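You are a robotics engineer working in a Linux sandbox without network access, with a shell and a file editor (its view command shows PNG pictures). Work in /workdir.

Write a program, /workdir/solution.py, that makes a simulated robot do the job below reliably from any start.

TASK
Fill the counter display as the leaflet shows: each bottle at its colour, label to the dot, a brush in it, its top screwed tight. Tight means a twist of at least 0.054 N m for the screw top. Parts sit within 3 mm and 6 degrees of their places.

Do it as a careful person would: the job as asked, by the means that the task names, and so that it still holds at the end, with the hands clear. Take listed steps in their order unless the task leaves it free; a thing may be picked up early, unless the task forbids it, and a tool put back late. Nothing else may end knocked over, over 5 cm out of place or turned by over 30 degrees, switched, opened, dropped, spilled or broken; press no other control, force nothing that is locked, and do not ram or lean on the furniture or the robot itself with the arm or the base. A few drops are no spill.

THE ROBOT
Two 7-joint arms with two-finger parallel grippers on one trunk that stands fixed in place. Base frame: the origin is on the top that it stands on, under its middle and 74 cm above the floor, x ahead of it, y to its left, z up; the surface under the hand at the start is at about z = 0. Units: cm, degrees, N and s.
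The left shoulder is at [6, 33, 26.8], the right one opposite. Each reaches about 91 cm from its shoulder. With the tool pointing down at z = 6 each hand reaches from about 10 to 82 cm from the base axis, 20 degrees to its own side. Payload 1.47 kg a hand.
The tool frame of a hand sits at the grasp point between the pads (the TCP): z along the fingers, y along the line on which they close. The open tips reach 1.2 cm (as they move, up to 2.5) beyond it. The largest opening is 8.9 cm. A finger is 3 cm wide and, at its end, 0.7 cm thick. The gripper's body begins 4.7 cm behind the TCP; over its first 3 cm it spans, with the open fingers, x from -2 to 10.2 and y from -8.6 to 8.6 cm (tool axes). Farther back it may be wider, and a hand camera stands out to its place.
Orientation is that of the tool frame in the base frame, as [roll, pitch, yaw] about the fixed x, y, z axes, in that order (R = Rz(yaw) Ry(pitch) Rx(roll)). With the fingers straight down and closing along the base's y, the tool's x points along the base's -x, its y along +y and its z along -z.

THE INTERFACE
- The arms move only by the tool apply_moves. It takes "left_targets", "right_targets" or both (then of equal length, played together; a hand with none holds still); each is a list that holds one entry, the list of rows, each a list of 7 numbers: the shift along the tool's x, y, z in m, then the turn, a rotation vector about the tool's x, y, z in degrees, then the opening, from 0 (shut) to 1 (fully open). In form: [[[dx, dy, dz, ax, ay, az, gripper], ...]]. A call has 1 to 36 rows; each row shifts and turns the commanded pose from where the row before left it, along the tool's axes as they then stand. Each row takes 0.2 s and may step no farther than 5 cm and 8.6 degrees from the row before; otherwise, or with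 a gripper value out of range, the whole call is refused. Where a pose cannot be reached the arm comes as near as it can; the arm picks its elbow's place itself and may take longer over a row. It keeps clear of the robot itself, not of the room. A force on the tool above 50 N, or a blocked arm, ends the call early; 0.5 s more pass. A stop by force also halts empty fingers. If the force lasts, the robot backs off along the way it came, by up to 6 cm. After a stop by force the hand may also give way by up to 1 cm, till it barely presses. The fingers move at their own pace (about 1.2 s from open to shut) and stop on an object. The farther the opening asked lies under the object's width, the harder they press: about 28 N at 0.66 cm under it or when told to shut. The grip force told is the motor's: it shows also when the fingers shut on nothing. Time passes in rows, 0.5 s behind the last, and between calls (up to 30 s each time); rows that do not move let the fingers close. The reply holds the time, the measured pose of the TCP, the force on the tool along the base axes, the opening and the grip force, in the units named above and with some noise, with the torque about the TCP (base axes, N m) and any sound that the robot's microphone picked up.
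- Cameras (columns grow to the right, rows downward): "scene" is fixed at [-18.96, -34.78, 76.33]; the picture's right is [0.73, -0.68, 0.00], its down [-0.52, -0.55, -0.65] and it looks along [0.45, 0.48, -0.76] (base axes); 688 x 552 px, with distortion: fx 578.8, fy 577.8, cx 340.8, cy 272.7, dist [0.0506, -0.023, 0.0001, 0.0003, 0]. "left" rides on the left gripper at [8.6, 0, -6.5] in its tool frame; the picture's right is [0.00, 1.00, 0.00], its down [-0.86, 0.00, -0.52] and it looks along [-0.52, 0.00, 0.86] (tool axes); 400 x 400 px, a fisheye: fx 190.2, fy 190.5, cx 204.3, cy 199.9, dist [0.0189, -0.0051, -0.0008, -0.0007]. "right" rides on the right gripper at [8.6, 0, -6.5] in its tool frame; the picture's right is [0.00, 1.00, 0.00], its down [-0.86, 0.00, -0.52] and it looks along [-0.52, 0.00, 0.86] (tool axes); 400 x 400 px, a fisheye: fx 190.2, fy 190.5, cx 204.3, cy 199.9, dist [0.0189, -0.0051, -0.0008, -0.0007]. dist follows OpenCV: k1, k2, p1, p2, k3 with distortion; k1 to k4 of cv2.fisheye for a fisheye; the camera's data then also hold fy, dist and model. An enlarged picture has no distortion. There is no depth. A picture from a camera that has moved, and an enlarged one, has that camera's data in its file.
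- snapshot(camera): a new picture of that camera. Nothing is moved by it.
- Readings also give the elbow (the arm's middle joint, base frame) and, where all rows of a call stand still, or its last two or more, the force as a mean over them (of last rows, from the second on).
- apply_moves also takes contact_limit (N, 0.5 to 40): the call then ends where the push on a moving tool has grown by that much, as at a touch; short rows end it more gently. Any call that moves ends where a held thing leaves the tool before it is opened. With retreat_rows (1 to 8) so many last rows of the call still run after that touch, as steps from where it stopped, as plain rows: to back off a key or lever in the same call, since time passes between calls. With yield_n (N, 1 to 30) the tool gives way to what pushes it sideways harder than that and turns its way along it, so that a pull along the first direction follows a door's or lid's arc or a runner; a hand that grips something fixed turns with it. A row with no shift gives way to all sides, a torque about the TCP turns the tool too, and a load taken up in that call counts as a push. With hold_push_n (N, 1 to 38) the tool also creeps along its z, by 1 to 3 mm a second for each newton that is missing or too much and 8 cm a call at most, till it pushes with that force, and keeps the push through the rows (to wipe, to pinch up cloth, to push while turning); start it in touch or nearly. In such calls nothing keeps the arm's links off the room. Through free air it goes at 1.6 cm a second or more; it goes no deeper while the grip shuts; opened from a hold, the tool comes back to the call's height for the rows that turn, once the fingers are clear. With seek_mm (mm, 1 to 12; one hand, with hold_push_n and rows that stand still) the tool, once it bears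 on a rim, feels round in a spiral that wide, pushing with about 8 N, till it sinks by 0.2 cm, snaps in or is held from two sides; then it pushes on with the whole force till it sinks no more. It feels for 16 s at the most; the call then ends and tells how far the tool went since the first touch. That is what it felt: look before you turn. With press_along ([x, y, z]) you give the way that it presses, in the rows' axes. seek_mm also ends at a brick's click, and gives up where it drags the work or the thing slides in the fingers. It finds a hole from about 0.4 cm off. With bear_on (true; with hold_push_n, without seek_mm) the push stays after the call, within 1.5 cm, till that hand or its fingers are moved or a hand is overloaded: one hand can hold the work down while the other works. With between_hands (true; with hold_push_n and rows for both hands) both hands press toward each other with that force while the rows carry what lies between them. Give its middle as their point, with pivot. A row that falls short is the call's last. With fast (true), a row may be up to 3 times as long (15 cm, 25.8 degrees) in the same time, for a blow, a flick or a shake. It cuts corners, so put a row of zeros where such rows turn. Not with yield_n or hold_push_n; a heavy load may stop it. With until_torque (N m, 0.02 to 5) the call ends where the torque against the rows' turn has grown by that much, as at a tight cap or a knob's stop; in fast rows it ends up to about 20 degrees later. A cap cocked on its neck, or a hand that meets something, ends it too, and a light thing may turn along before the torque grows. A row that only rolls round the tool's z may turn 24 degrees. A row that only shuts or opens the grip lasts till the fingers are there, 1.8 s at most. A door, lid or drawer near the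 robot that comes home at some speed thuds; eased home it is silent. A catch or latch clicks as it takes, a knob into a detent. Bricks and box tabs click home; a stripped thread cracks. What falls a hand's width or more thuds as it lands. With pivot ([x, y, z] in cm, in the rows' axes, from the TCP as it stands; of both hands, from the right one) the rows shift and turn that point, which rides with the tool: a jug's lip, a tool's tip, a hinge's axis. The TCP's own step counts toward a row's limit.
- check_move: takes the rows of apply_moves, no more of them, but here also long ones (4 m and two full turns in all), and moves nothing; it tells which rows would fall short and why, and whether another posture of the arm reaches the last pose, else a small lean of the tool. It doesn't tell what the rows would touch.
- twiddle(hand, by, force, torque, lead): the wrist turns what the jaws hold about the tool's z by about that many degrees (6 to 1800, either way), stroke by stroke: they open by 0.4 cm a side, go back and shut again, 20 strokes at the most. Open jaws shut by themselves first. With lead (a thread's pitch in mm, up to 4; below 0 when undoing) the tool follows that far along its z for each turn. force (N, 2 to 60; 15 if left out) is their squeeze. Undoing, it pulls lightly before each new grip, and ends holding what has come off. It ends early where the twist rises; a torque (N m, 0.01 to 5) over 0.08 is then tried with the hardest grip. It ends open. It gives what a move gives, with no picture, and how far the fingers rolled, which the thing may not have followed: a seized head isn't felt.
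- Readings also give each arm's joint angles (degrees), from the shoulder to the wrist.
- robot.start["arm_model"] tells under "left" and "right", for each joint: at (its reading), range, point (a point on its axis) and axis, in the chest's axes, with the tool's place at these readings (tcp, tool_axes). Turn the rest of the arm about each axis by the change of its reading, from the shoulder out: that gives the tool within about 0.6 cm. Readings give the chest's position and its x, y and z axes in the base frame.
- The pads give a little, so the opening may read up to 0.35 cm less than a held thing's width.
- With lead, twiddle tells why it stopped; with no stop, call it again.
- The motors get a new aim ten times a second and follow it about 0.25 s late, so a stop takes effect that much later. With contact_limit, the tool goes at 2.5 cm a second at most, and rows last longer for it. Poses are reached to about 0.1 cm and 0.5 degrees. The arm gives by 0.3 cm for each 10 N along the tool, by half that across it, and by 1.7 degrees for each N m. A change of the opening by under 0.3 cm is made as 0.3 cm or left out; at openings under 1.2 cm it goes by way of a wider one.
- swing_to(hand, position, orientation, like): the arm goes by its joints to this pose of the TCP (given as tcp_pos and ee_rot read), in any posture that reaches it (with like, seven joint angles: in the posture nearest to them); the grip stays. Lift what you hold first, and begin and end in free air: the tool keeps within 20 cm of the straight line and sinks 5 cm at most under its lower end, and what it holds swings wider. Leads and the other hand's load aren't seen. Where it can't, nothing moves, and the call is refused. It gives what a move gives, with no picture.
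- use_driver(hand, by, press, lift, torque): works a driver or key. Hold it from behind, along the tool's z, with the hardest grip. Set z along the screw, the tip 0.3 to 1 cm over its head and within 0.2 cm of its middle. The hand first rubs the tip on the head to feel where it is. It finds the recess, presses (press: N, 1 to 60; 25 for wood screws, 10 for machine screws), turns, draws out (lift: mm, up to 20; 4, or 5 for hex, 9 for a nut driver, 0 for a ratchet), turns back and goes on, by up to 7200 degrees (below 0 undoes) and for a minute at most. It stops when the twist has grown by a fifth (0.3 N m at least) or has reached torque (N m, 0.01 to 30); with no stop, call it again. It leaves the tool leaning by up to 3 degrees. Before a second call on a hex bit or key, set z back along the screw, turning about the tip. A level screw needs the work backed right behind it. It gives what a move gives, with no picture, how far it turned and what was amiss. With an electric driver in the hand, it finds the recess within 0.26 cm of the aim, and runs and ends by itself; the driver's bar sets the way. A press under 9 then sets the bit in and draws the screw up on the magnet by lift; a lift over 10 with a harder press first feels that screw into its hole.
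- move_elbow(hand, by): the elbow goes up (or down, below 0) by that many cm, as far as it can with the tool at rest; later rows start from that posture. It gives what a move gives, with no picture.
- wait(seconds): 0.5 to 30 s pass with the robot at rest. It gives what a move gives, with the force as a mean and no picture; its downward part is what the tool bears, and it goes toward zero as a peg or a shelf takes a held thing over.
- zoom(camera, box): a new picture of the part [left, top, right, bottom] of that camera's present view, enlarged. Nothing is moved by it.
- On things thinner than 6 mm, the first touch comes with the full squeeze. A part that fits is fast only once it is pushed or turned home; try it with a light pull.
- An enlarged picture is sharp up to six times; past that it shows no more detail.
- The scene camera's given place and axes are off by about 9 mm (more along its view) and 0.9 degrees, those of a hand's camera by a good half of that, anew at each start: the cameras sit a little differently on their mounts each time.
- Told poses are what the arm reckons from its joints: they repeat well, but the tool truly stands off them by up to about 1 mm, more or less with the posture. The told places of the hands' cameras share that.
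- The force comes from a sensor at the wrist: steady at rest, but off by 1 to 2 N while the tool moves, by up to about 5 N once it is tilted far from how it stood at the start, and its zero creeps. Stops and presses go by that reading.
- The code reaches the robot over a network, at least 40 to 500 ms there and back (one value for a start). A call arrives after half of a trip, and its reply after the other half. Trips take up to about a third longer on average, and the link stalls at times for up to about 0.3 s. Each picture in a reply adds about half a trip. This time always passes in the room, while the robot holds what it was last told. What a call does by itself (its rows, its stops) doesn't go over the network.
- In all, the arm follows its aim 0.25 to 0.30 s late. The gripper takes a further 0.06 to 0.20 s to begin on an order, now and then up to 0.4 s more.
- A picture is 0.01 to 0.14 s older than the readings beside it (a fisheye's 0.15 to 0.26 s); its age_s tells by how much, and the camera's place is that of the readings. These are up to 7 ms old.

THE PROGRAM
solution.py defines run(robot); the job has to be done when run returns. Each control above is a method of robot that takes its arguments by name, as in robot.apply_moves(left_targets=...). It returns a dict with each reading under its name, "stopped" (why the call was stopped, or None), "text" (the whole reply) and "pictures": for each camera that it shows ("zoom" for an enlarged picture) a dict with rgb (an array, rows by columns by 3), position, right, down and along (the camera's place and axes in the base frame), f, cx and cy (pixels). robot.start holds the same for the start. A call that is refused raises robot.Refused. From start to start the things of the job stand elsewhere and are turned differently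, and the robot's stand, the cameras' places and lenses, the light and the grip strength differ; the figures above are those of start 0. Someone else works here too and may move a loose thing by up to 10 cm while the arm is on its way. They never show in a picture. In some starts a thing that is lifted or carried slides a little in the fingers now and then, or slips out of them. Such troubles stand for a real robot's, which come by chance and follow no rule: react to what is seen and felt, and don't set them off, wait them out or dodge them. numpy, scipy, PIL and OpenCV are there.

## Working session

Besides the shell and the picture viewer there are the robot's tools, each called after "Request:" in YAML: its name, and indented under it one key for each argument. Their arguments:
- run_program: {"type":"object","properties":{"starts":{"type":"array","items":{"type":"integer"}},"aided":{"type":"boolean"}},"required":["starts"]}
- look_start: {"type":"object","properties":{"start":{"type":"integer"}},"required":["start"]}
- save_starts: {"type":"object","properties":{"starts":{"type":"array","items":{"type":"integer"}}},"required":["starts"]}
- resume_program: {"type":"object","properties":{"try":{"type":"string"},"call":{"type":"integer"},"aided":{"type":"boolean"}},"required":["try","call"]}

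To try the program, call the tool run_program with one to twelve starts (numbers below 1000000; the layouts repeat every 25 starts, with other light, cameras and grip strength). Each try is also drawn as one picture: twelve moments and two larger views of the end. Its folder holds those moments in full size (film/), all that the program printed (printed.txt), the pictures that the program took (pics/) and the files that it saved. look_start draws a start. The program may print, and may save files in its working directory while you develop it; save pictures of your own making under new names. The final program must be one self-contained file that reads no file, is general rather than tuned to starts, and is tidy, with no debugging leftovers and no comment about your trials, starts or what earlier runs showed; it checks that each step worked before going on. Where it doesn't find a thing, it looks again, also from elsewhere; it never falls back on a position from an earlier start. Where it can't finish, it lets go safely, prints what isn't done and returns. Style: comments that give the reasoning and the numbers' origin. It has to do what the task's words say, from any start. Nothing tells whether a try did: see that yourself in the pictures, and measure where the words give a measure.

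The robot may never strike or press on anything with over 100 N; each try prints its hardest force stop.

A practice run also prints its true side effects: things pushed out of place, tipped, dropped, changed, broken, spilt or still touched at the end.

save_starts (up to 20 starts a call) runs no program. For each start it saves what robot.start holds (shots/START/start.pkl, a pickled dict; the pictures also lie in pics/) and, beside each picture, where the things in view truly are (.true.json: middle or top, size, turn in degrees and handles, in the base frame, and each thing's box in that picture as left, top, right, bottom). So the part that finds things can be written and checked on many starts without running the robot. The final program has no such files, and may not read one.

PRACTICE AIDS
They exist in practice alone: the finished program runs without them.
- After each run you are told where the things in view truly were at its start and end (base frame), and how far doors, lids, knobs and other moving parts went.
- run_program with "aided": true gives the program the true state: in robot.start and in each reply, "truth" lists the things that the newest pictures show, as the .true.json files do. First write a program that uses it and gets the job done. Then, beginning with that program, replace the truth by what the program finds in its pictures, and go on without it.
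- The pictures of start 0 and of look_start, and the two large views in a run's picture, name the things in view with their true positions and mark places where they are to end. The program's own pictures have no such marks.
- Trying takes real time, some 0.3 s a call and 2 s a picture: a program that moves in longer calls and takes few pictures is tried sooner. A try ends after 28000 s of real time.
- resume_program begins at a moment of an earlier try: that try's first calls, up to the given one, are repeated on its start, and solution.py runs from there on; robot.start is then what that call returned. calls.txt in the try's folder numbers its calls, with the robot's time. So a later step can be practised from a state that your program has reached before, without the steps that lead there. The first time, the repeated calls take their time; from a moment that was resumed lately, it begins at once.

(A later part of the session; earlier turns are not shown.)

View /workdir/view/m0.png

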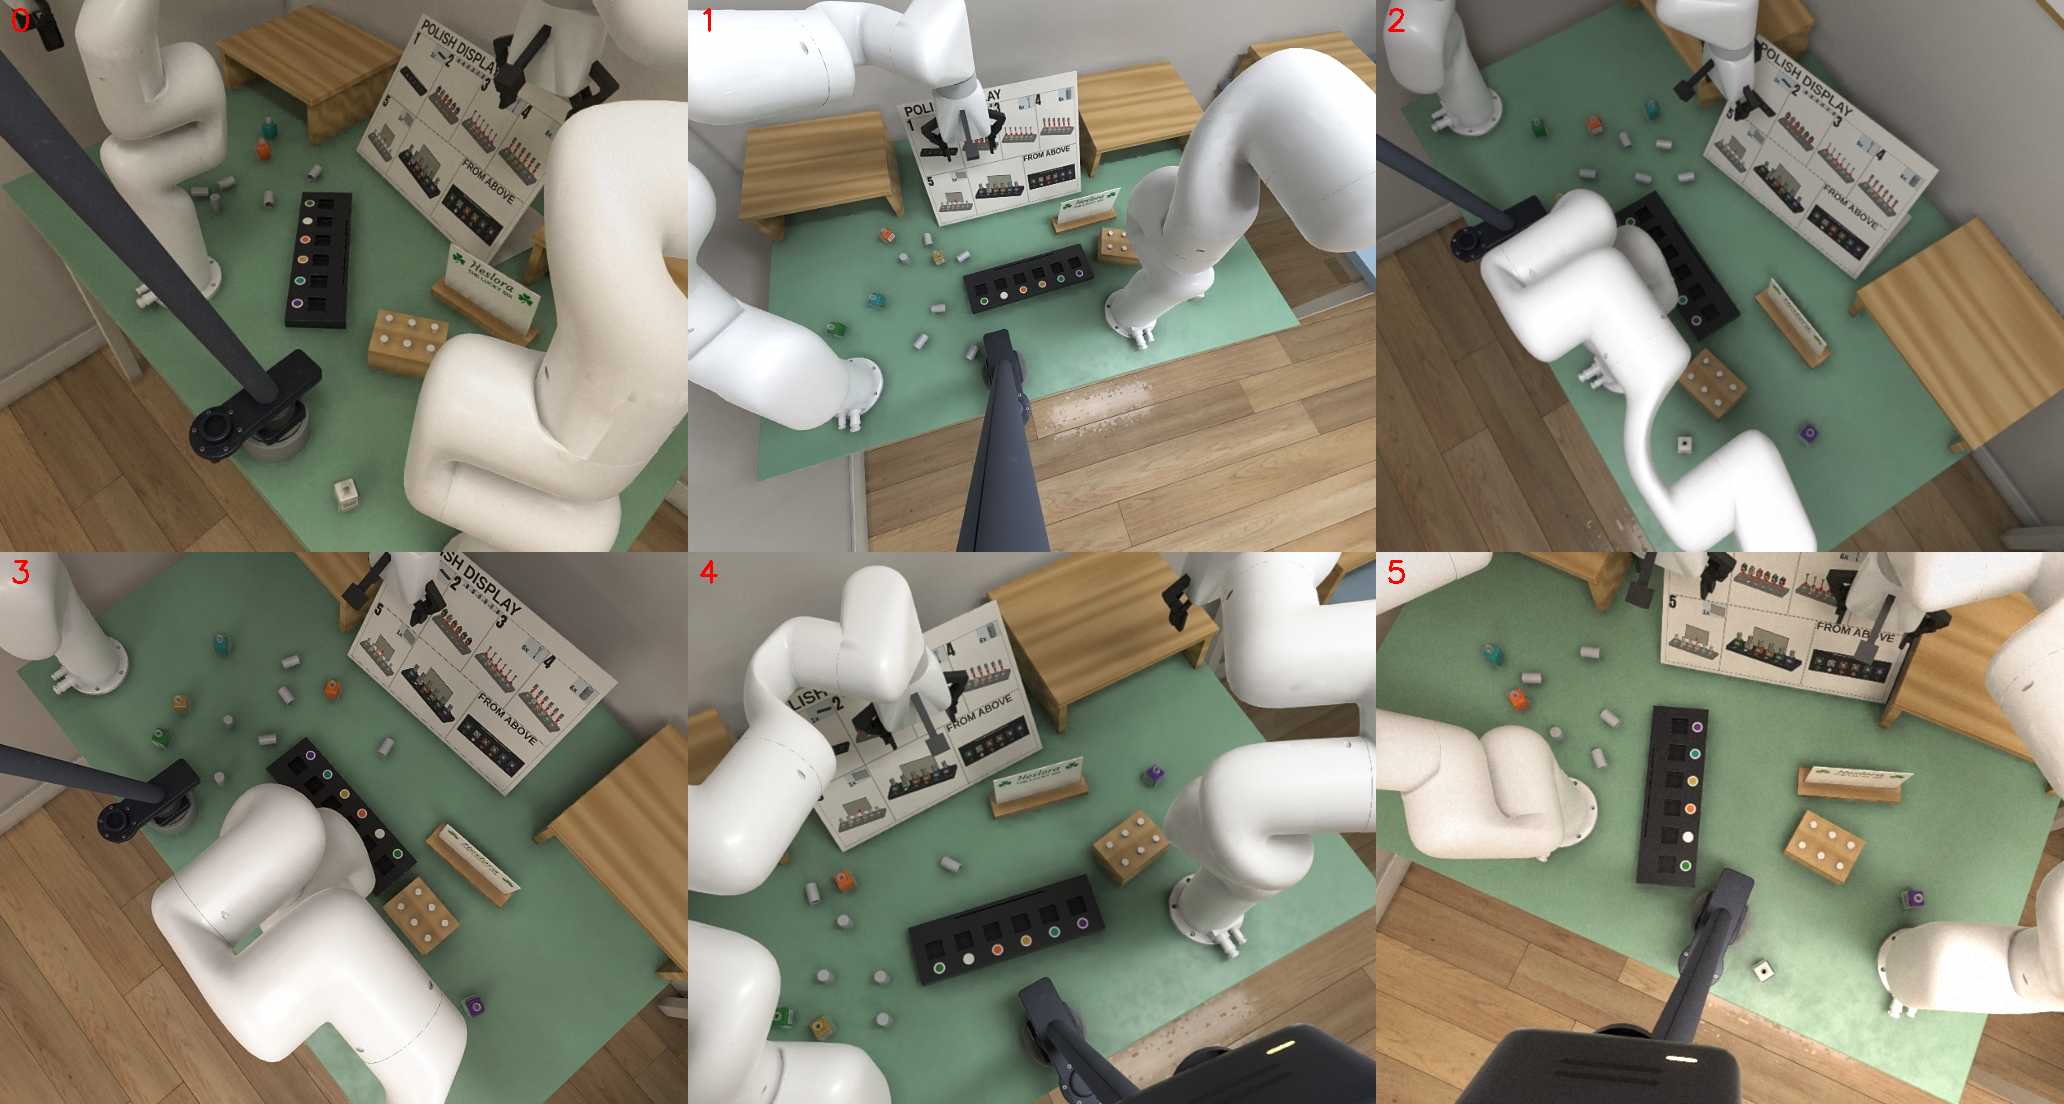

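View /workdir/view/m6.png

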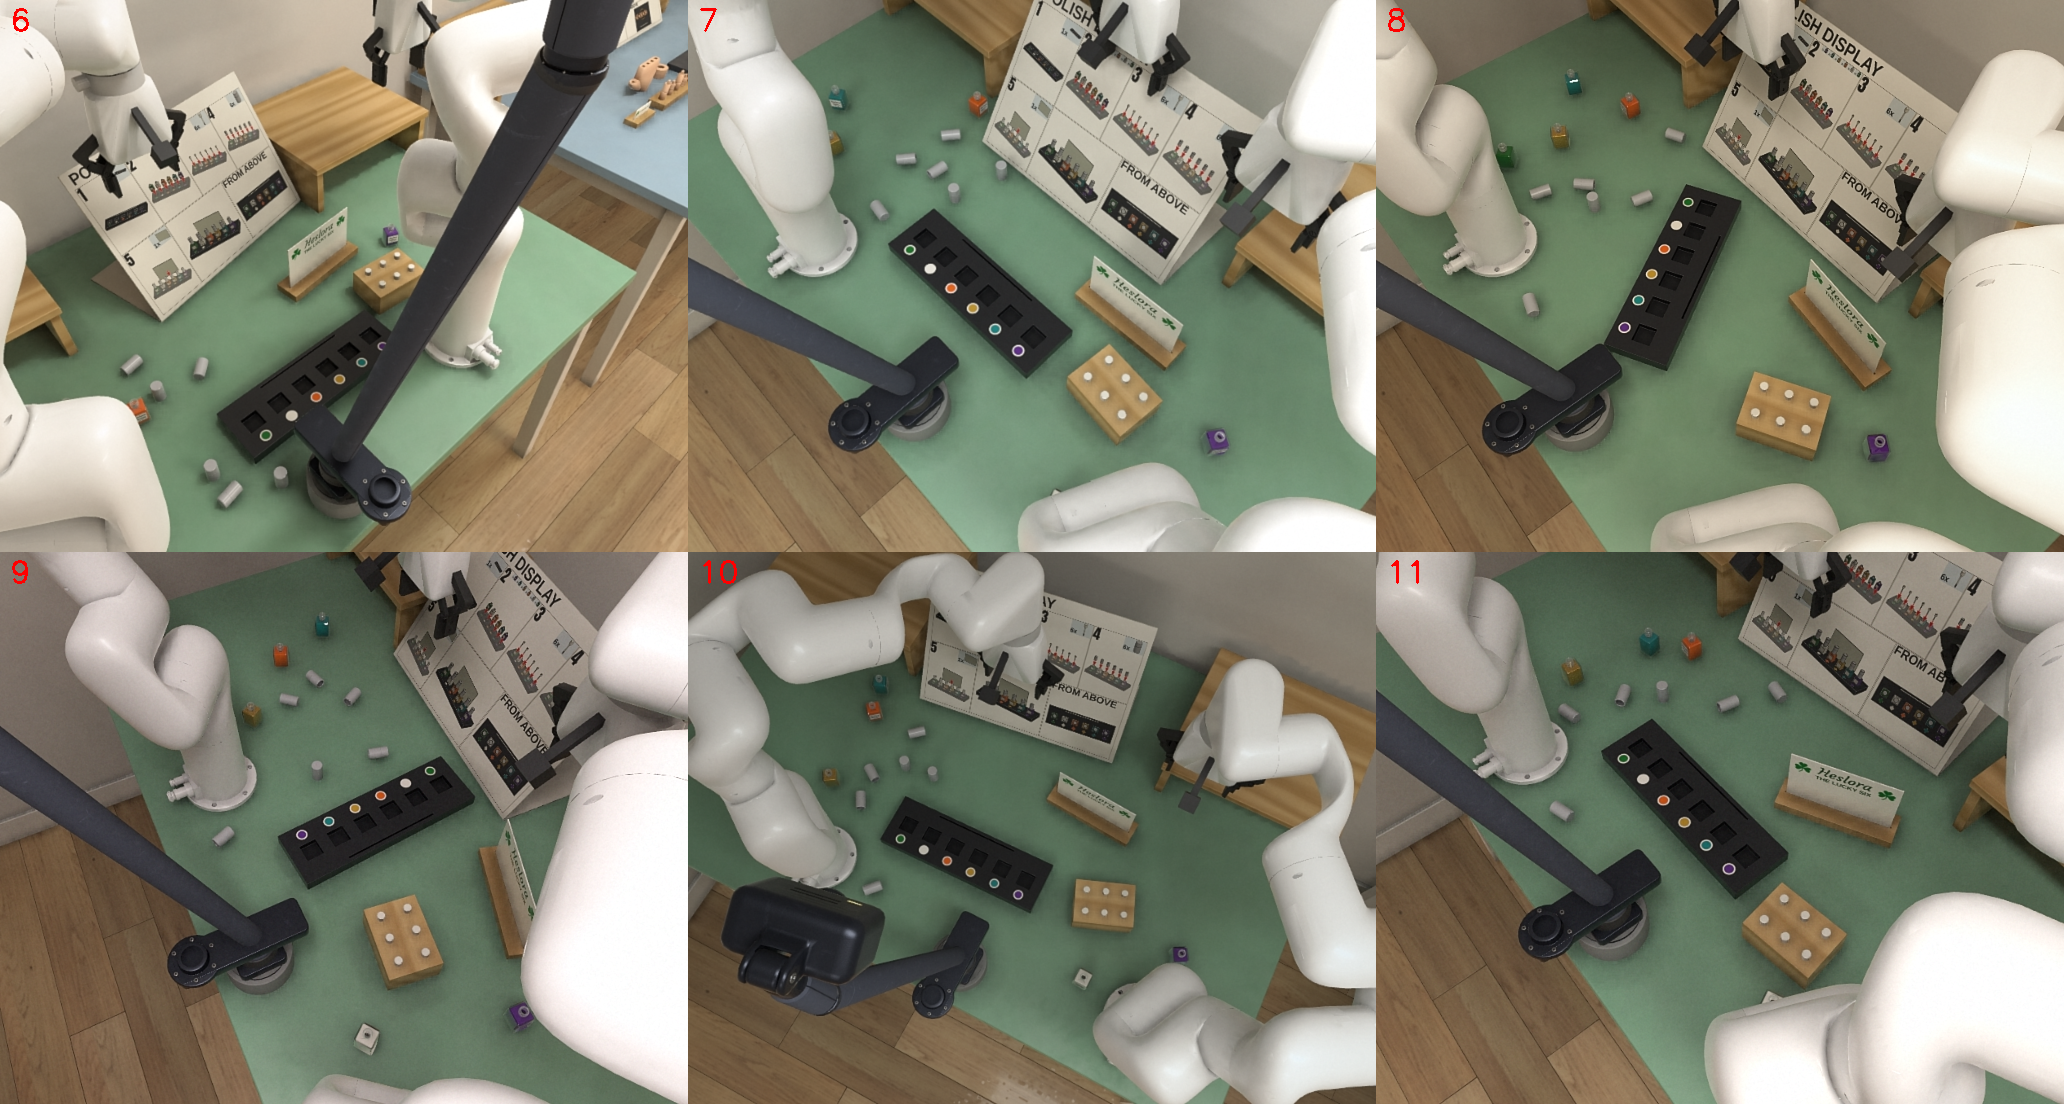

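View /workdir/view/m12.png

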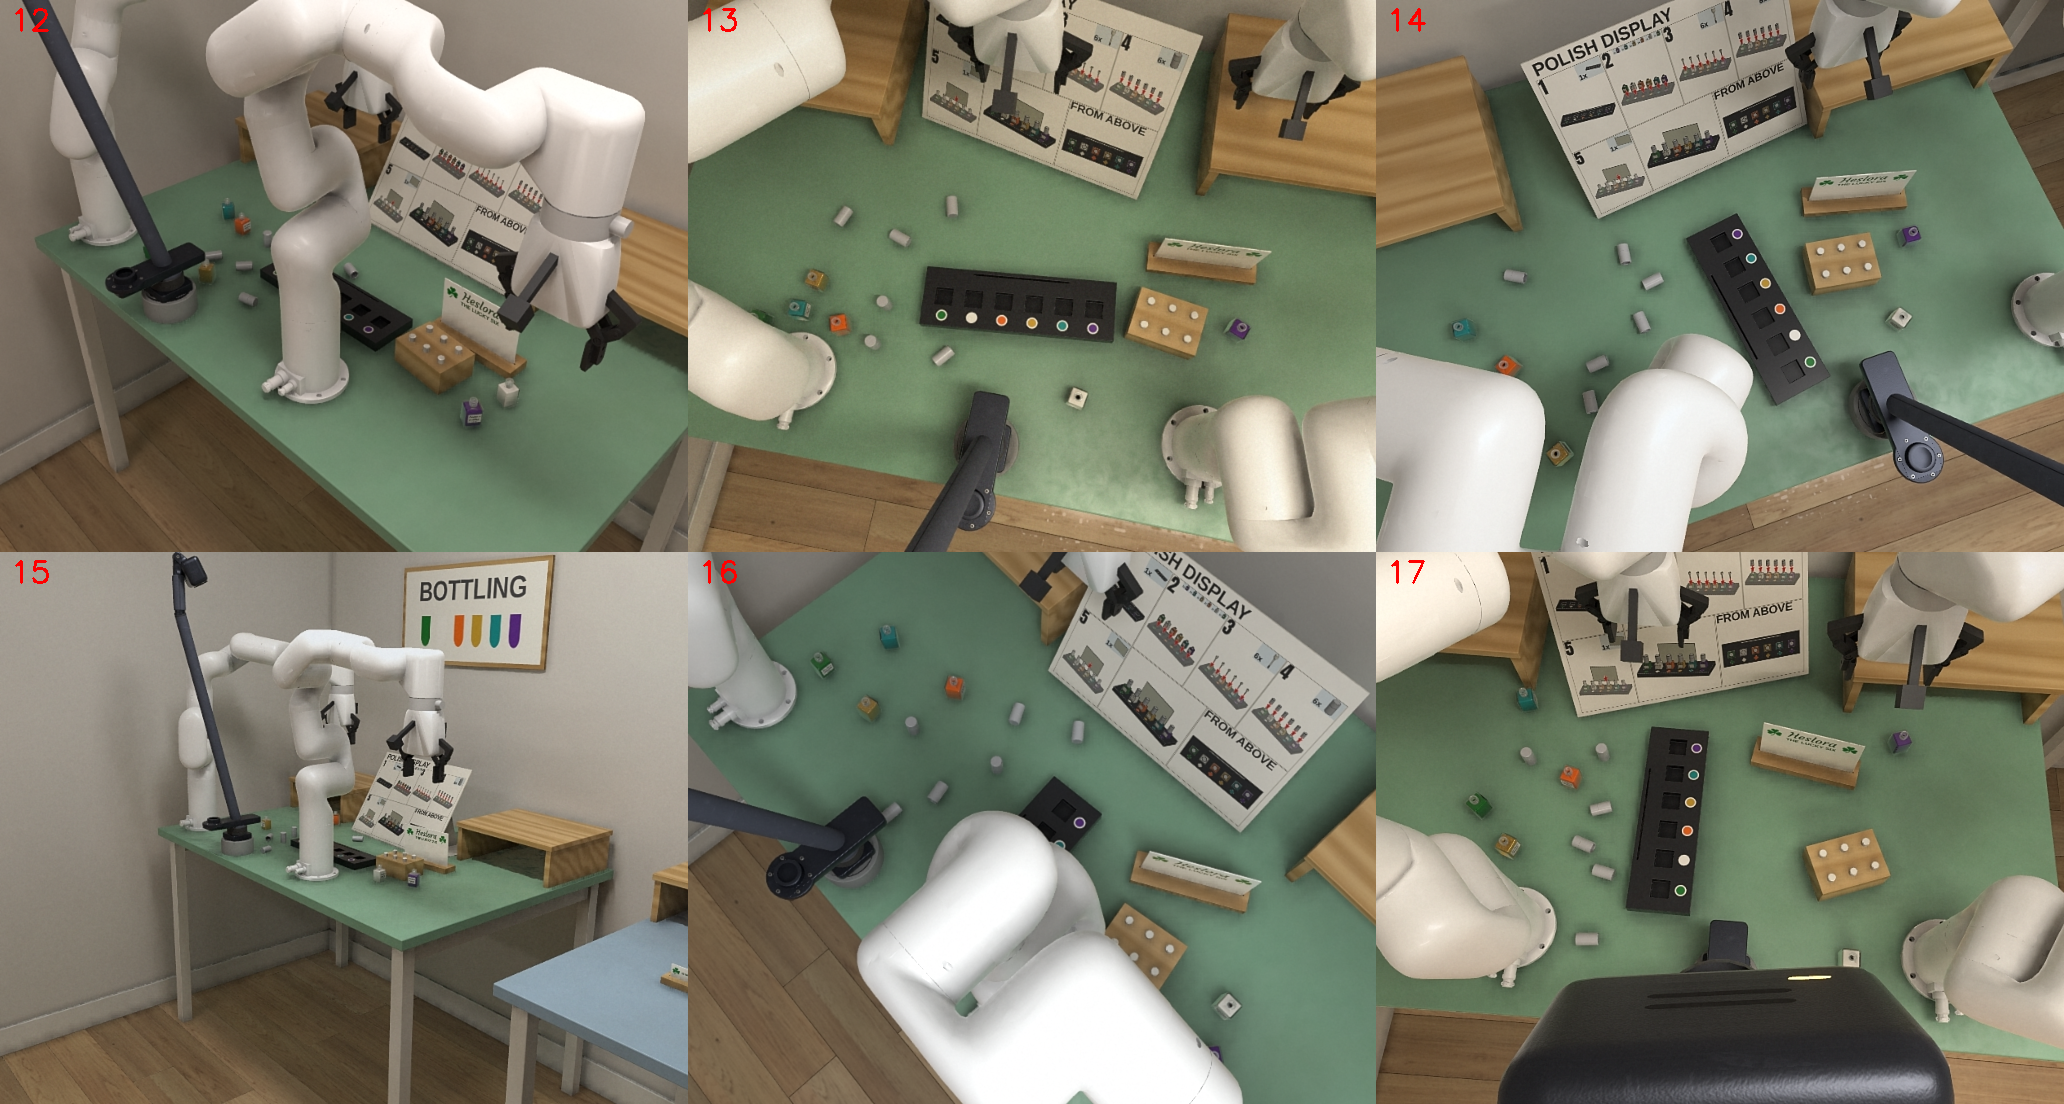

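View /workdir/view/m18.png

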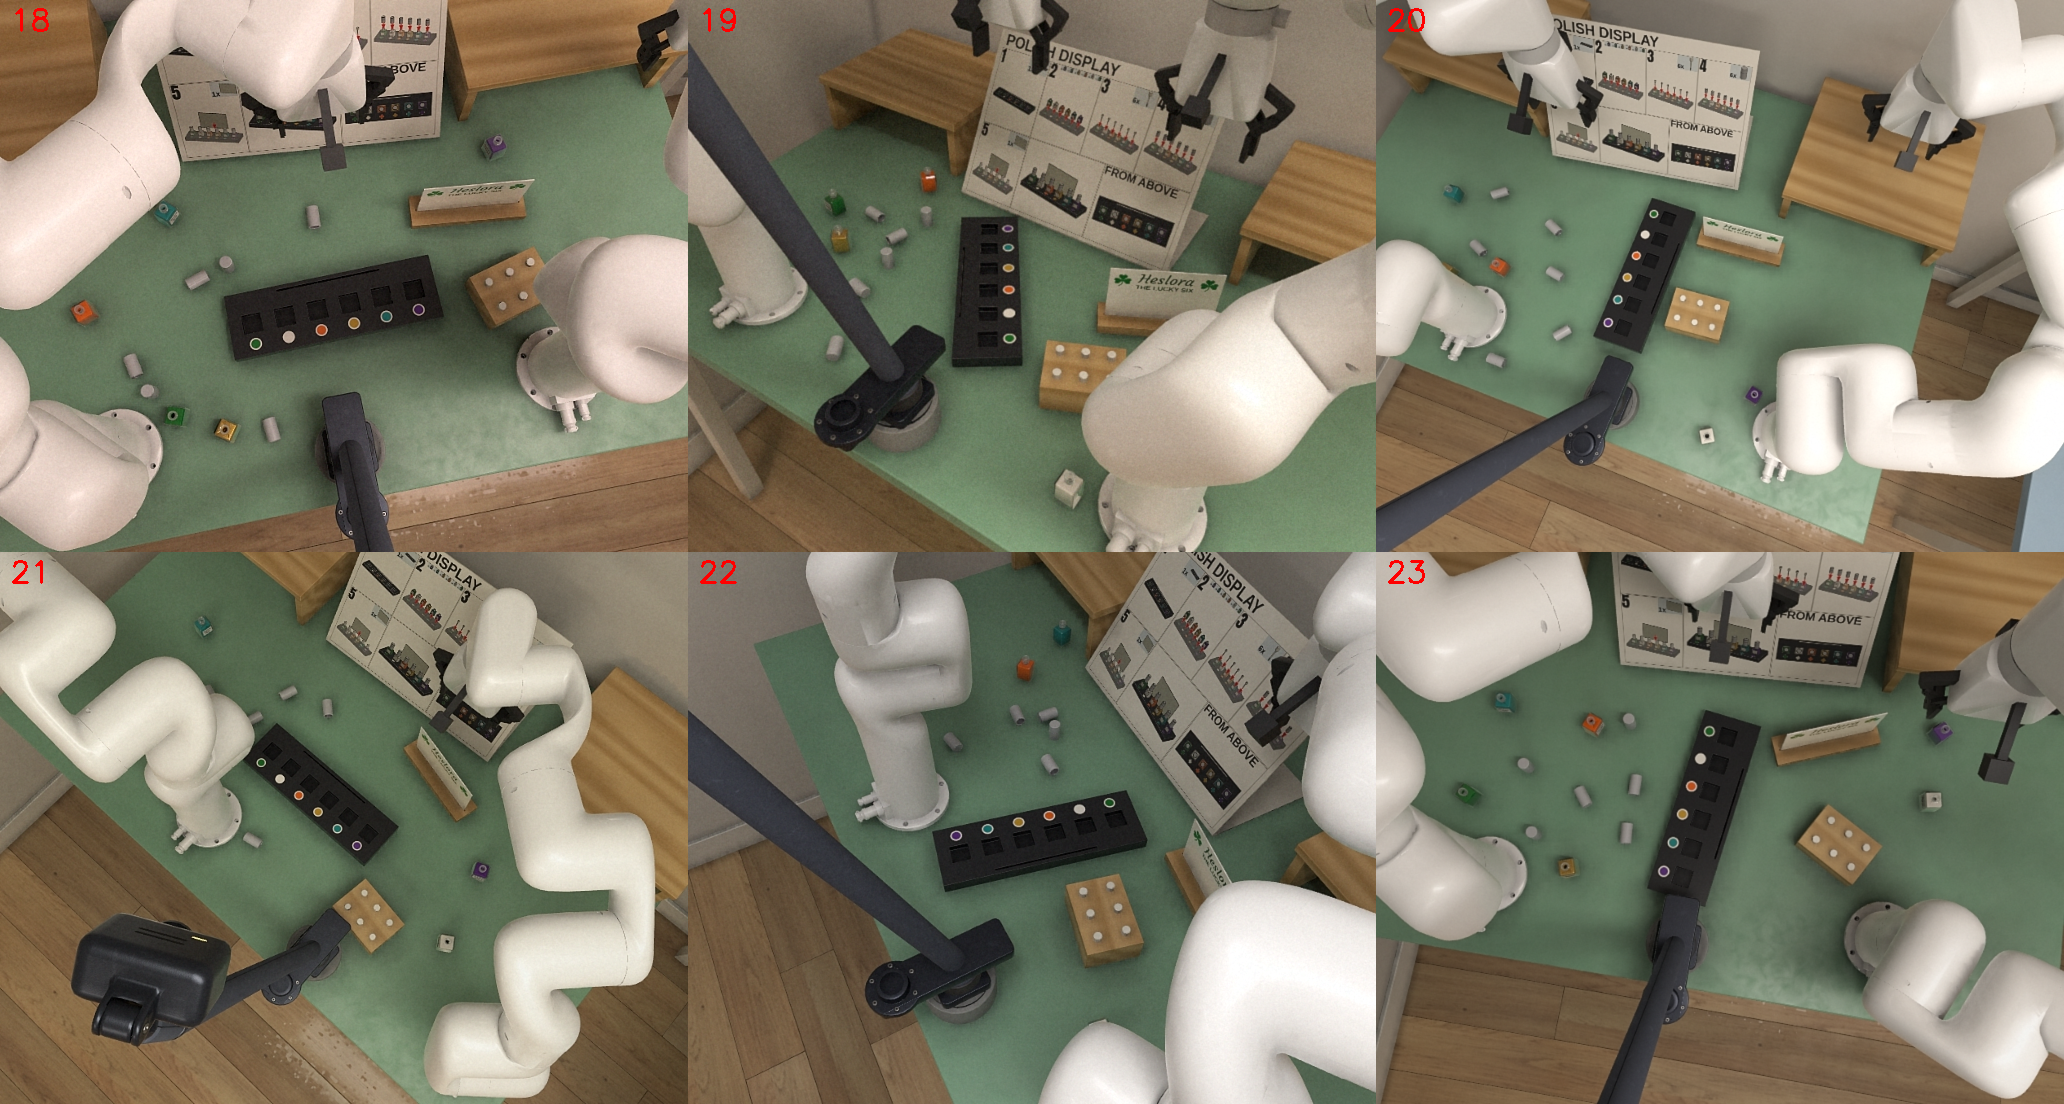

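```bash
cd /workdir; python3 -c "
import json
for i in range(25):
    d=json.load(open(f'shots/{i}/pics/000_scene.true.json'))['things']
    f=lambda n:[t for t in d if t['name']==n]
    print(i,'disp',[(t['centre'][:2],t['yaw']) for t in f('counter display')],'card',[(t['centre'][:2],t['yaw']) for t in f('header card')], 'brush',[(t['centre'][:2],t['yaw']) for t in f('bottle brush insert')][:1],len(f('bottle brush insert')))
    print('   B',[tuple(t['centre'][:2]) for t in f('square bottle')], set(t['tilt'] for t in f('square bottle')))
    print('   T',[(*t['centre'][:2],t['tilt']) for t in f('screw top')], set(t['name'] for t in d)-{'counter display','header card','bottle brush insert','square bottle','screw top'})
"
```

```text
0 disp [([27.2, 20.8], -135.0)] card [([37.8, -7.2], -87.0)] brush [([19.5, -2.2], -57.0)] 6
   B [(25.1, 67.2), (0.6, -14.2), (38.0, 52.0), (11.8, 56.5), (43.8, 57.1), (17.6, -14.8)] {0}
   T [(13.1, 43.3, 0), (21.1, 50.8, 90)] set()
1 disp [([21.3, -11.2], -87.0)] card [([34.8, -30.8], -87.0)] brush [([22.4, -32.7], -112.0)] 4
   B [(19.6, 35.4), (6.2, -50.0), (42.2, 22.1), (32.2, 10.1), (24.3, 26.1), (13.8, -47.9)] {0}
   T [(6.4, 6.4, 90), (12.1, 17.4, 90), (18.9, 12.2, 90), (34.1, 18.4, 0)] set()
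2 disp [([24.6, -21.0], -89.0)] card [([37.1, -44.3], -86.0)] brush [([14.4, -43.1], -76.0)] 6
   B [(15.9, 20.7), (7.1, -52.6), (26.2, 15.1), (11.6, 2.9), (38.6, 12.0), (27.5, -63.3)] {0}
   T [(19.5, 6.4, 90), (29.0, -0.7, 90)] set()
3 disp [([23.5, -21.4], 91.0)] card [([36.0, -43.9], -83.0)] brush [([20.5, -41.5], -90.0)] 6
   B [(6.8, 11.8), (10.8, -45.5), (38.3, -1.0), (13.7, 15.0), (27.5, 20.1), (19.4, -62.5)] {0}
   T [(30.9, 4.0, 90), (10.5, -1.7, 0)] set()
4 disp [([18.8, -1.0], -101.0)] card [([38.7, -17.8], -102.0)] brush [([18.5, -23.7], -80.0)] 6
   B [(22.9, 37.4), (12.1, -42.5), (39.6, 20.1), (18.5, 32.2), (30.5, 41.6), (31.4, -38.4)] {0}
   T [(21.2, 20.9, 0), (14.8, 23.1, 0)] set()
5 disp [([16.5, 16.2], 19.0)] card [([30.5, -11.5], -71.0)] brush [([16.4, -7.6], -96.0)] 6
   B [(-5.0, -9.9), (21.1, 48.4), (27.0, 56.4), (16.2, -28.7)] {0}
   T [(18.1, 39.5, 0), (24.9, 32.4, 90), (26.2, 48.6, 90), (17.2, 31.0, 90)] set()
6 disp [([15.8, -8.5], -90.0)] card [([35.0, -26.1], -84.0)] brush [([20.8, -28.9], -95.0)] 6
   B [(36.6, 23.6), (14.2, -44.9), (29.6, 16.1), (13.2, 25.0), (29.0, 29.4), (31.6, -42.4)] {0}
   T [(9.4, 13.0, 90), (6.1, 6.3, 0)] set()
7 disp [([19.1, 8.2], -88.0)] card [([32.2, -12.1], -87.0)] brush [([19.7, -15.1], -95.0)] 6
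   B [(5.2, -24.0), (44.4, 36.7), (19.6, 47.6), (26.6, 55.6), (26.9, -33.1)] {0}
   T [(28.3, 24.6, 0), (17.1, 31.0, 90), (37.4, 22.6, 0)] set()
8 disp [([25.1, 10.1], -150.0)] card [([37.0, -13.8], -95.0)] brush [([18.2, -16.7], -58.0)] 6
   B [(16.0, 46.9), (19.2, -38.6), (39.6, 43.2), (25.7, 45.0), (34.7, 54.7), (28.8, -29.7)] {0}
   T [(16.7, 37.4, 90), (4.1, 19.4, 90)] set()
9 disp [([26.6, 13.7], -175.0)] card [([37.7, -7.7], -109.0)] brush [([17.9, -3.4], -98.0)] 6
   B [(9.0, 47.4), (8.8, -16.9), (26.7, 54.5), (16.1, 43.0), (37.5, 58.7), (28.9, -23.4)] {0}
   T [(2.5, 21.8, 90), (34.9, 40.0, 90)] set()
10 disp [([18.9, 8.9], -89.0)] card [([37.7, -8.7], -94.0)] brush [([18.2, -16.1], -69.0)] 6
   B [(7.6, -21.1), (36.7, 40.1), (20.2, 39.9), (42.7, 42.1), (19.5, -34.9)] {0}
   T [(4.9, 21.4, 90), (19.1, 32.7, 90), (29.7, 28.8, 0)] set()
11 disp [([20.1, 8.9], -88.0)] card [([36.1, -5.7], -61.0)] brush [([15.2, -13.7], -81.0)] 6
   B [(9.5, -22.3), (38.9, 33.6), (19.7, 41.3), (33.8, 38.9), (36.7, -37.1)] {0}
   T [(4.1, 19.7, 90), (15.0, 35.0, 90), (29.3, 28.9, 0)] set()
12 disp [([23.5, -20.0], -90.0)] card [([31.9, -47.7], -91.0)] brush [([21.2, -41.9], -97.0)] 6
   B [(7.1, 17.1), (24.9, -59.2), (26.8, 12.1), (10.4, 2.6), (28.6, 19.6), (17.2, -57.9)] {0}
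   T [(11.5, -9.1, 90), (18.1, 0.5, 90)] set()
13 disp [([23.2, -0.6], -85.0)] card [([35.6, -29.7], -88.0)] brush [([22.5, -21.0], -99.0)] 6
   B [(12.9, 40.9), (9.7, -12.7), (14.5, 27.6), (21.1, 33.4), (15.7, 34.8), (25.1, -36.4)] {0}
   T [(12.5, 10.0, 90), (12.5, 21.7, 0)] set()
14 disp [([22.1, 13.4], 9.0)] card [([34.9, -9.4], -104.0)] brush [([22.6, 1.3], -98.0)] 6
   B [(5.6, 62.4), (12.3, -8.2), (25.2, 55.0), (9.4, 50.6), (33.6, 60.5), (25.1, -15.5)] {0}
   T [(31.9, 28.6, 90), (21.3, 41.3, 90)] set()
15 disp [([21.5, -21.1], -90.0)] card [([36.1, -46.4], -84.0)] brush [([22.7, -43.8], -84.0)] 6
   B [(9.4, 18.5), (15.8, -48.8), (45.3, 8.0), (21.7, 16.8), (36.1, 11.0), (20.6, -57.5)] {0}
   T [(6.5, -6.1, 90), (17.3, 0.0, 0)] set()
16 disp [([17.3, -18.7], 7.0)] card [([36.5, -38.6], -58.0)] brush [([20.4, -37.6], -78.0)] 6
   B [(17.1, 29.4), (26.9, -55.0), (30.9, 11.1), (17.8, 17.8), (28.8, 26.0), (20.0, -58.2)] {0}
   T [(17.0, -0.9, 90), (9.1, 1.5, 90)] set()
17 disp [([25.8, 10.9], -1.0)] card [([37.5, -11.1], -101.0)] brush [([16.3, -15.1], -70.0)] 6
   B [(25.1, 42.1), (4.7, -18.5), (31.3, 27.9), (18.6, 36.1), (45.4, 37.9), (42.3, -26.9)] {0}
   T [(4.9, 21.5, 90), (15.7, 20.5, 90)] set()
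18 disp [([21.3, -1.6], -89.0)] card [([33.2, -25.2], -95.0)] brush [([16.0, -25.7], -74.0)] 6
   B [(9.5, 23.9), (22.2, -41.2), (27.3, 35.4), (6.1, 16.9), (40.8, 21.3), (42.2, -31.8)] {0}
   T [(5.1, 10.7, 90), (13.8, 27.3, 0)] set()
19 disp [([26.3, 4.5], 34.0)] card [([33.4, -21.6], -63.0)] brush [([13.7, -15.3], -66.0)] 6
   B [(27.6, 39.0), (2.3, -23.8), (42.3, 29.4), (20.8, 31.0), (22.2, 48.0), (21.3, -32.1)] {0}
   T [(14.6, 21.3, 90), (3.5, 15.6, 90)] set()
20 disp [([26.4, 4.0], -179.0)] card [([39.0, -12.2], -85.0)] brush [([18.9, -6.0], -85.0)] 6
   B [(12.7, 49.6), (0.5, -19.1), (16.9, 32.3), (12.3, 41.7), (28.2, 49.0), (10.6, -24.9)] {0}
   T [(8.9, 15.0, 90), (-0.4, 24.6, 90)] set()
21 disp [([23.5, 20.0], -90.0)] card [([41.4, 4.6], -105.0)] brush [([10.0, 0.8], -99.0)] 6
   B [(13.8, 57.0), (17.5, -16.8), (19.2, 56.3), (18.0, 50.1), (34.0, 61.6), (32.1, -13.1)] {0}
   T [(8.0, 23.3, 90), (3.3, 41.2, 90)] set()
22 disp [([20.7, 15.9], 167.0)] card [([37.2, -4.9], -100.0)] brush [([20.6, 2.7], -104.0)] 6
   B [(7.7, 61.3), (13.3, -14.6), (35.8, 49.5), (21.2, 57.8), (46.5, 54.9), (20.7, -23.7)] {0}
   T [(16.9, 40.4, 90), (7.8, 46.7, 90)] set()
23 disp [([23.1, -0.6], 172.0)] card [([37.7, -19.0], -68.0)] brush [([20.0, -19.2], -119.0)] 6
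   B [(18.4, 38.7), (30.1, -37.7), (33.8, 20.5), (9.1, 19.9), (35.1, 36.0), (42.0, -37.8)] {0}
   T [(16.5, 11.8, 90), (25.0, 30.4, 0)] set()
24 disp [([22.7, -20.7], -85.0)] card [([38.4, -42.0], -90.0)] brush [([22.8, -44.8], -105.0)] 6
   B [(12.8, 20.7), (21.8, -62.1), (41.2, 6.5), (2.7, 9.9), (31.8, 23.8), (28.4, -63.8)] {0}
   T [(3.9, -8.2, 90), (8.8, -0.9, 0)] set()
```

```bash
cd /workdir; cat > solution.py <<'EOF'
import numpy as np, pickle, cv2
from scipy.spatial.transform import Rotation as Rot
def run(robot):
    s=robot.start
    print([k for k in dir(robot) if not k.startswith('_')])
    r=robot.zoom(camera='scene', box=[130,0,450,230])
    print(r['text']); print({k:(v if k!='rgb' else v.shape) for k,v in r['pictures']['zoom'].items()})
    r=robot.zoom(camera='right', box=[200,130,400,300])
    print(r['text']); print({k:(v if k!='rgb' else v.shape) for k,v in r['pictures']['zoom'].items()})
    r=robot.swing_to(hand='right', position=[38,20,33], orientation=[180,0,180])
    print(r['text'], list(r['pictures']) if 'pictures' in r else None)
    r=robot.snapshot(camera='right')
    print(r['text'])
    for box in ([80,100,320,340],[100,100,200,200],[200,100,300,200],[100,180,200,280],[200,180,300,280]):
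        r=robot.zoom(camera='right', box=box)
        print(r['text']); print({k:(v if k!='rgb' else v.shape) for k,v in r['pictures']['zoom'].items()})
    r=robot.apply_moves(right_targets=[[[0.02,0,0,0,0,0,1]]*3])
    print(r['text'], list(r['pictures']))
    r=robot.check_move(right_targets=[[[0.02,0,0,0,0,0,1],[0.8,0,0,0,0,0,1]]])
    print(r)
EOF
```

```text
(no output)
```

Request:
run_program:
  starts: [14]

```text
start 14: the program ran to its end; ended at 6 s after 11 calls; force stops 0; side effects: none; picture: runs/004_start14/film.png
truly, at the start (base frame, cm): counter display middle [22.1, 13.4, 1.1], turned 9.0 degrees; square bottle middle [5.6, 62.4, 2.5], turned 84.0 degrees; bottle brush insert middle [22.6, 1.3, 3.4], turned -98.0 degrees; square bottle middle [12.3, -8.2, 2.5], turned -147.0 degrees; bottle brush insert middle [22.1, -2.1, 3.4], turned -98.0 degrees; square bottle middle [25.2, 55.0, 2.5], turned -147.0 degrees; bottle brush insert middle [21.6, -5.6, 3.4], turned -98.0 degrees; square bottle middle [9.4, 50.6, 2.5], turned 23.0 degrees; bottle brush insert middle [26.5, 0.8, 3.4], turned -98.0 degrees; square bottle middle [33.6, 60.5, 2.5], turned 178.0 degrees; bottle brush insert middle [26.0, -2.7, 3.4], turned -98.0 degrees; square bottle middle [25.1, -15.5, 2.5], turned -5.0 degrees; bottle brush insert middle [25.5, -6.2, 3.4], turned -98.0 degrees; header card middle [34.9, -9.4, 6.1], turned -104.0 degrees; screw top middle [31.9, 28.6, 1.0], turned 99.0 degrees; screw top middle [21.3, 41.3, 1.0], turned 96.0 degrees
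truly, at the end (base frame, cm): counter display middle [22.1, 13.4, 1.1], turned 9.0 degrees; square bottle middle [5.6, 62.4, 2.5], turned 84.0 degrees; bottle brush insert middle [22.6, 1.3, 3.4], turned -98.0 degrees; square bottle middle [12.3, -8.2, 2.5], turned -147.0 degrees; bottle brush insert middle [22.1, -2.1, 3.4], turned -98.0 degrees; square bottle middle [25.2, 55.0, 2.5], turned -147.0 degrees; bottle brush insert middle [21.6, -5.6, 3.4], turned -98.0 degrees; square bottle middle [9.4, 50.6, 2.5], turned 23.0 degrees; bottle brush insert middle [26.5, 0.8, 3.4], turned -98.0 degrees; square bottle middle [33.6, 60.5, 2.5], turned 178.0 degrees; bottle brush insert middle [26.0, -2.7, 3.4], turned -98.0 degrees; square bottle middle [25.1, -15.5, 2.5], turned -5.0 degrees; bottle brush insert middle [25.5, -6.2, 3.4], turned -98.0 degrees; header card middle [34.9, -9.4, 6.1], turned -104.0 degrees; screw top middle [31.9, 28.6, 1.0], turned 99.0 degrees; screw top middle [21.3, 41.3, 1.0], turned 96.0 degrees
 0.8577, -0.0016,  0.5143]), 'along': array([ 5.143e-01,  6.000e-04, -8.577e-01]), 'f': 215.9, 'cx': 210.1, 'cy': 155.3, 'age_s': 0.193, 'rgb': (400, 400, 3)}
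3.22 times; it has an f, cx and cy of its own
{'position': array([29.44, 20.04, 39.48]), 'right': array([0.001 , 1.    , 0.0016]), 'down': array([ 0.8576, -0.0016,  0.5144]), 'along': array([ 5.144e-01,  8.000e-04, -8.576e-01]), 'f': 612.2, 'cx': 413.8, 'cy': 397.6, 'age_s': 0.182, 'rgb': (400, 400, 3)}
3.31 times; it has an f, cx and cy of its own
{'position': array([29.44, 20.04, 39.48]), 'right': array([0.001 , 1.    , 0.0015]), 'down': array([ 0.8576, -0.0016,  0.5144]), 'along': array([ 5.144e-01,  7.000e-04, -8.576e-01]), 'f': 630.2, 'cx': 16.1, 'cy': 399.4, 'age_s': 0.181, 'rgb': (400, 400, 3)}
3.36 times; it has an f, cx and cy of its own
{'position': array([29.44, 20.04, 39.48]), 'right': array([0.0011, 1.    , 0.0015]), 'down': array([ 0.8576, -0.0016,  0.5144]), 'along': array([ 5.144e-01,  7.000e-04, -8.576e-01]), 'f': 638.4, 'cx': 414.4, 'cy': 77.9, 'age_s': 0.193, 'rgb': (400, 400, 3)}
3.46 times; it has an f, cx and cy of its own
{'position': array([29.44, 20.04, 39.48]), 'right': array([0.0011, 1.    , 0.0015]), 'down': array([ 0.8576, -0.0016,  0.5144]), 'along': array([ 5.144e-01,  7.000e-04, -8.576e-01]), 'f': 657.4, 'cx': 15.7, 'cy': 76.7, 'age_s': 0.192, 'rgb': (400, 400, 3)}
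time: 5.8
left_tcp_pos: [24.46, 68.55, 28.22]
left_ee_rot: [-179.9, 0.0, 180.0]
left_wrist_force: [0.1, 0.0, 0.0]
left_ft_torque: [0.0, 0.01, 0.0]
left_gripper_width: 8.88
left_finger_force: 0.0
left_joint angles: [-43.1, -15.7, -17.4, 123.4, -4.8, 71.7, 121.6]
left_elbow: [2.71, 31.99, 56.4]
right_tcp_pos: [31.95, 19.98, 33.05]
right_ee_rot: [179.9, 0.0, 179.9]
right_wrist_force: [0.2, -0.2, 0.3]
right_ft_torque: [0.04, 0.03, 0.0]
right_gripper_width: 8.88
right_finger_force: 0.0
right_joint angles: [61.0, 24.2, 4.1, 68.2, -1.6, 87.5, -115.1]
right_elbow: [13.79, -18.11, 51.38]
right joints allow a turn about the tool's z of: [300.0, -60.0]
chest position: [0.01, 0.01, 26.79]
chest axes: [[1.0, 0.0, 0.0], [0.0, 1.0, 0.0], [0.0, 0.0, 1.0]] []
{'stopped': None, 'text': 'right hand would fall short: row 2 (row 2: the arm would meet the other arm; short by 70.5 cm and 0.0 degrees; no clear posture reaches the last pose from here)', 'right hand would fall short': 'row 2 (row 2: the arm would meet the other arm; short by 70.5 cm and 0.0 degrees; no clear posture reaches the last pose from here)', 'pictures': {}}
```

```bash
cd /workdir; ls -R runs/004_start14; cat runs/004_start14/printed.txt | head -90; cat runs/004_start14/calls.txt
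```

```text
runs/004_start14:
calls.txt
film
film.png
pics
printed.txt
solution.py

runs/004_start14/film:
00_0s.png
01_0s.png
02_0s.png
03_6s.png
04_6s.png
05_6s.png
06_6s.png
07_6s.png
08_6s.png
09_6s.png
10_6s.png
11_6s.png

runs/004_start14/pics:
000_left.json
000_left.png
000_right.json
000_right.png
000_scene.json
000_scene.png
001_zoom.json
001_zoom.png
002_zoom.json
002_zoom.png
004_right.json
004_right.png
005_zoom.json
005_zoom.png
006_zoom.json
006_zoom.png
007_zoom.json
007_zoom.png
008_zoom.json
008_zoom.png
009_zoom.json
009_zoom.png
['Refused', 'start']
2.16 times; it has an f, cx and cy of its own
{'position': array([  1.98,  25.61, 105.01]), 'right': array([-0.3118, -0.9502,  0.    ]), 'down': array([-0.9139,  0.2999, -0.2734]), 'along': array([ 0.2598, -0.0853, -0.9619]), 'f': 1352.4, 'cx': 452.6, 'cy': 604.0, 'age_s': 0.049, 'rgb': (548, 688, 3)}
0.76 times; it has an f, cx and cy of its own
{'position': array([37.32, -6.11, 33.36]), 'right': array([-8.e-04,  1.e+00, -6.e-04]), 'down': array([0.856 , 0.001 , 0.5171]), 'along': array([ 5.171e-01, -1.000e-04, -8.560e-01]), 'f': 144.4, 'cx': 90.2, 'cy': 90.2, 'age_s': 0.18, 'rgb': (400, 400, 3)}
time: 2.6
left_tcp_pos: [24.44, 68.56, 28.22]
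left_ee_rot: [180.0, 0.0, 180.0]
left_wrist_force: [0.0, -0.1, -0.1]
left_ft_torque: [0.02, 0.0, 0.0]
left_gripper_width: 8.88
left_finger_force: 0.0
left_joint angles: [-43.1, -15.7, -17.4, 123.4, -4.8, 71.7, 121.6]
left_elbow: [2.71, 31.99, 56.4]
right_tcp_pos: [37.97, 19.99, 32.97]
right_ee_rot: [179.9, -0.1, 179.9]
right_wrist_force: [0.2, -0.4, 0.2]
right_ft_torque: [0.05, 0.02, 0.0]
right_gripper_width: 8.88
right_finger_force: 0.1
right_joint angles: [57.6, 33.1, 2.2, 54.5, -1.1, 92.4, -120.5]
right_elbow: [16.8, -15.7, 48.51]
chest position: [0.01, 0.01, 26.79]
chest axes: [[1.0, 0.0001, 0.0], [-0.0001, 1.0, 0.0], [0.0, 0.0, 1.0]] []
taken
1.14 times; it has an f, cx and cy of its own
{'position': array([29.44, 20.04, 39.48]), 'right': array([0.0011, 1.    , 0.0014]), 'down': array([ 0.8577, -0.0016,  0.5143]), 'along': array([ 5.143e-01,  6.000e-04, -8.577e-01]), 'f': 215.9, 'cx': 210.1, 'cy': 155.3, 'age_s': 0.193, 'rgb': (400, 400, 3)}
3.22 times; it has an f, cx and cy of its own
{'position': array([29.44, 20.04, 39.48]), 'right': array([0.001 , 1.    , 0.0016]), 'down': array([ 0.8576, -0.0016,  0.5144]), 'along': array([ 5.144e-01,  8.000e-04, -8.576e-01]), 'f': 612.2, 'cx': 413.8, 'cy': 397.6, 'age_s': 0.182, 'rgb': (400, 400, 3)}
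3.31 times; it has an f, cx and cy of its own
{'position': array([29.44, 20.04, 39.48]), 'right': array([0.001 , 1.    , 0.0015]), 'down': array([ 0.8576, -0.0016,  0.5144]), 'along': array([ 5.144e-01,  7.000e-04, -8.576e-01]), 'f': 630.2, 'cx': 16.1, 'cy': 399.4, 'age_s': 0.181, 'rgb': (400, 400, 3)}
3.36 times; it has an f, cx and cy of its own
{'position': array([29.44, 20.04, 39.48]), 'right': array([0.0011, 1.    , 0.0015]), 'down': array([ 0.8576, -0.0016,  0.5144]), 'along': array([ 5.144e-01,  7.000e-04, -8.576e-01]), 'f': 638.4, 'cx': 414.4, 'cy': 77.9, 'age_s': 0.193, 'rgb': (400, 400, 3)}
3.46 times; it has an f, cx and cy of its own
{'position': array([29.44, 20.04, 39.48]), 'right': array([0.0011, 1.    , 0.0015]), 'down': array([ 0.8576, -0.0016,  0.5144]), 'along': array([ 5.144e-01,  7.000e-04, -8.576e-01]), 'f': 657.4, 'cx': 15.7, 'cy': 76.7, 'age_s': 0.192, 'rgb': (400, 400, 3)}
time: 5.8
left_tcp_pos: [24.46, 68.55, 28.22]
left_ee_rot: [-179.9, 0.0, 180.0]
left_wrist_force: [0.1, 0.0, 0.0]
left_ft_torque: [0.0, 0.01, 0.0]
left_gripper_width: 8.88
left_finger_force: 0.0
left_joint angles: [-43.1, -15.7, -17.4, 123.4, -4.8, 71.7, 121.6]
left_elbow: [2.71, 31.99, 56.4]
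right_tcp_pos: [31.95, 19.98, 33.05]
right_ee_rot: [179.9, 0.0, 179.9]
right_wrist_force: [0.2, -0.2, 0.3]
right_ft_torque: [0.04, 0.03, 0.0]
right_gripper_width: 8.88
right_finger_force: 0.0
right_joint angles: [61.0, 24.2, 4.1, 68.2, -1.6, 87.5, -115.1]
right_elbow: [13.79, -18.11, 51.38]
right joints allow a turn about the tool's z of: [300.0, -60.0]
chest position: [0.01, 0.01, 26.79]
chest axes: [[1.0, 0.0, 0.0], [0.0, 1.0, 0.0], [0.0, 0.0, 1.0]] []
{'stopped': None, 'text': 'right hand would fall short: row 2 (row 2: the arm would meet the other arm; short by 70.5 cm and 0.0 degrees; no clear posture reaches the last pose from here)', 'right hand would fall short': 'row 2 (row 2: the arm would meet the other arm; short by 70.5 cm and 0.0 degrees; no clear posture reaches the last pose from here)', 'pictures': {}}
1 0.1 s zoom
2 0.4 s zoom
3 2.6 s swing_to
4 2.8 s snapshot
5 3.1 s zoom
6 3.4 s zoom
7 3.8 s zoom
8 4.1 s zoom
9 4.4 s zoom
10 5.8 s apply_moves
11 6.0 s check_move
```

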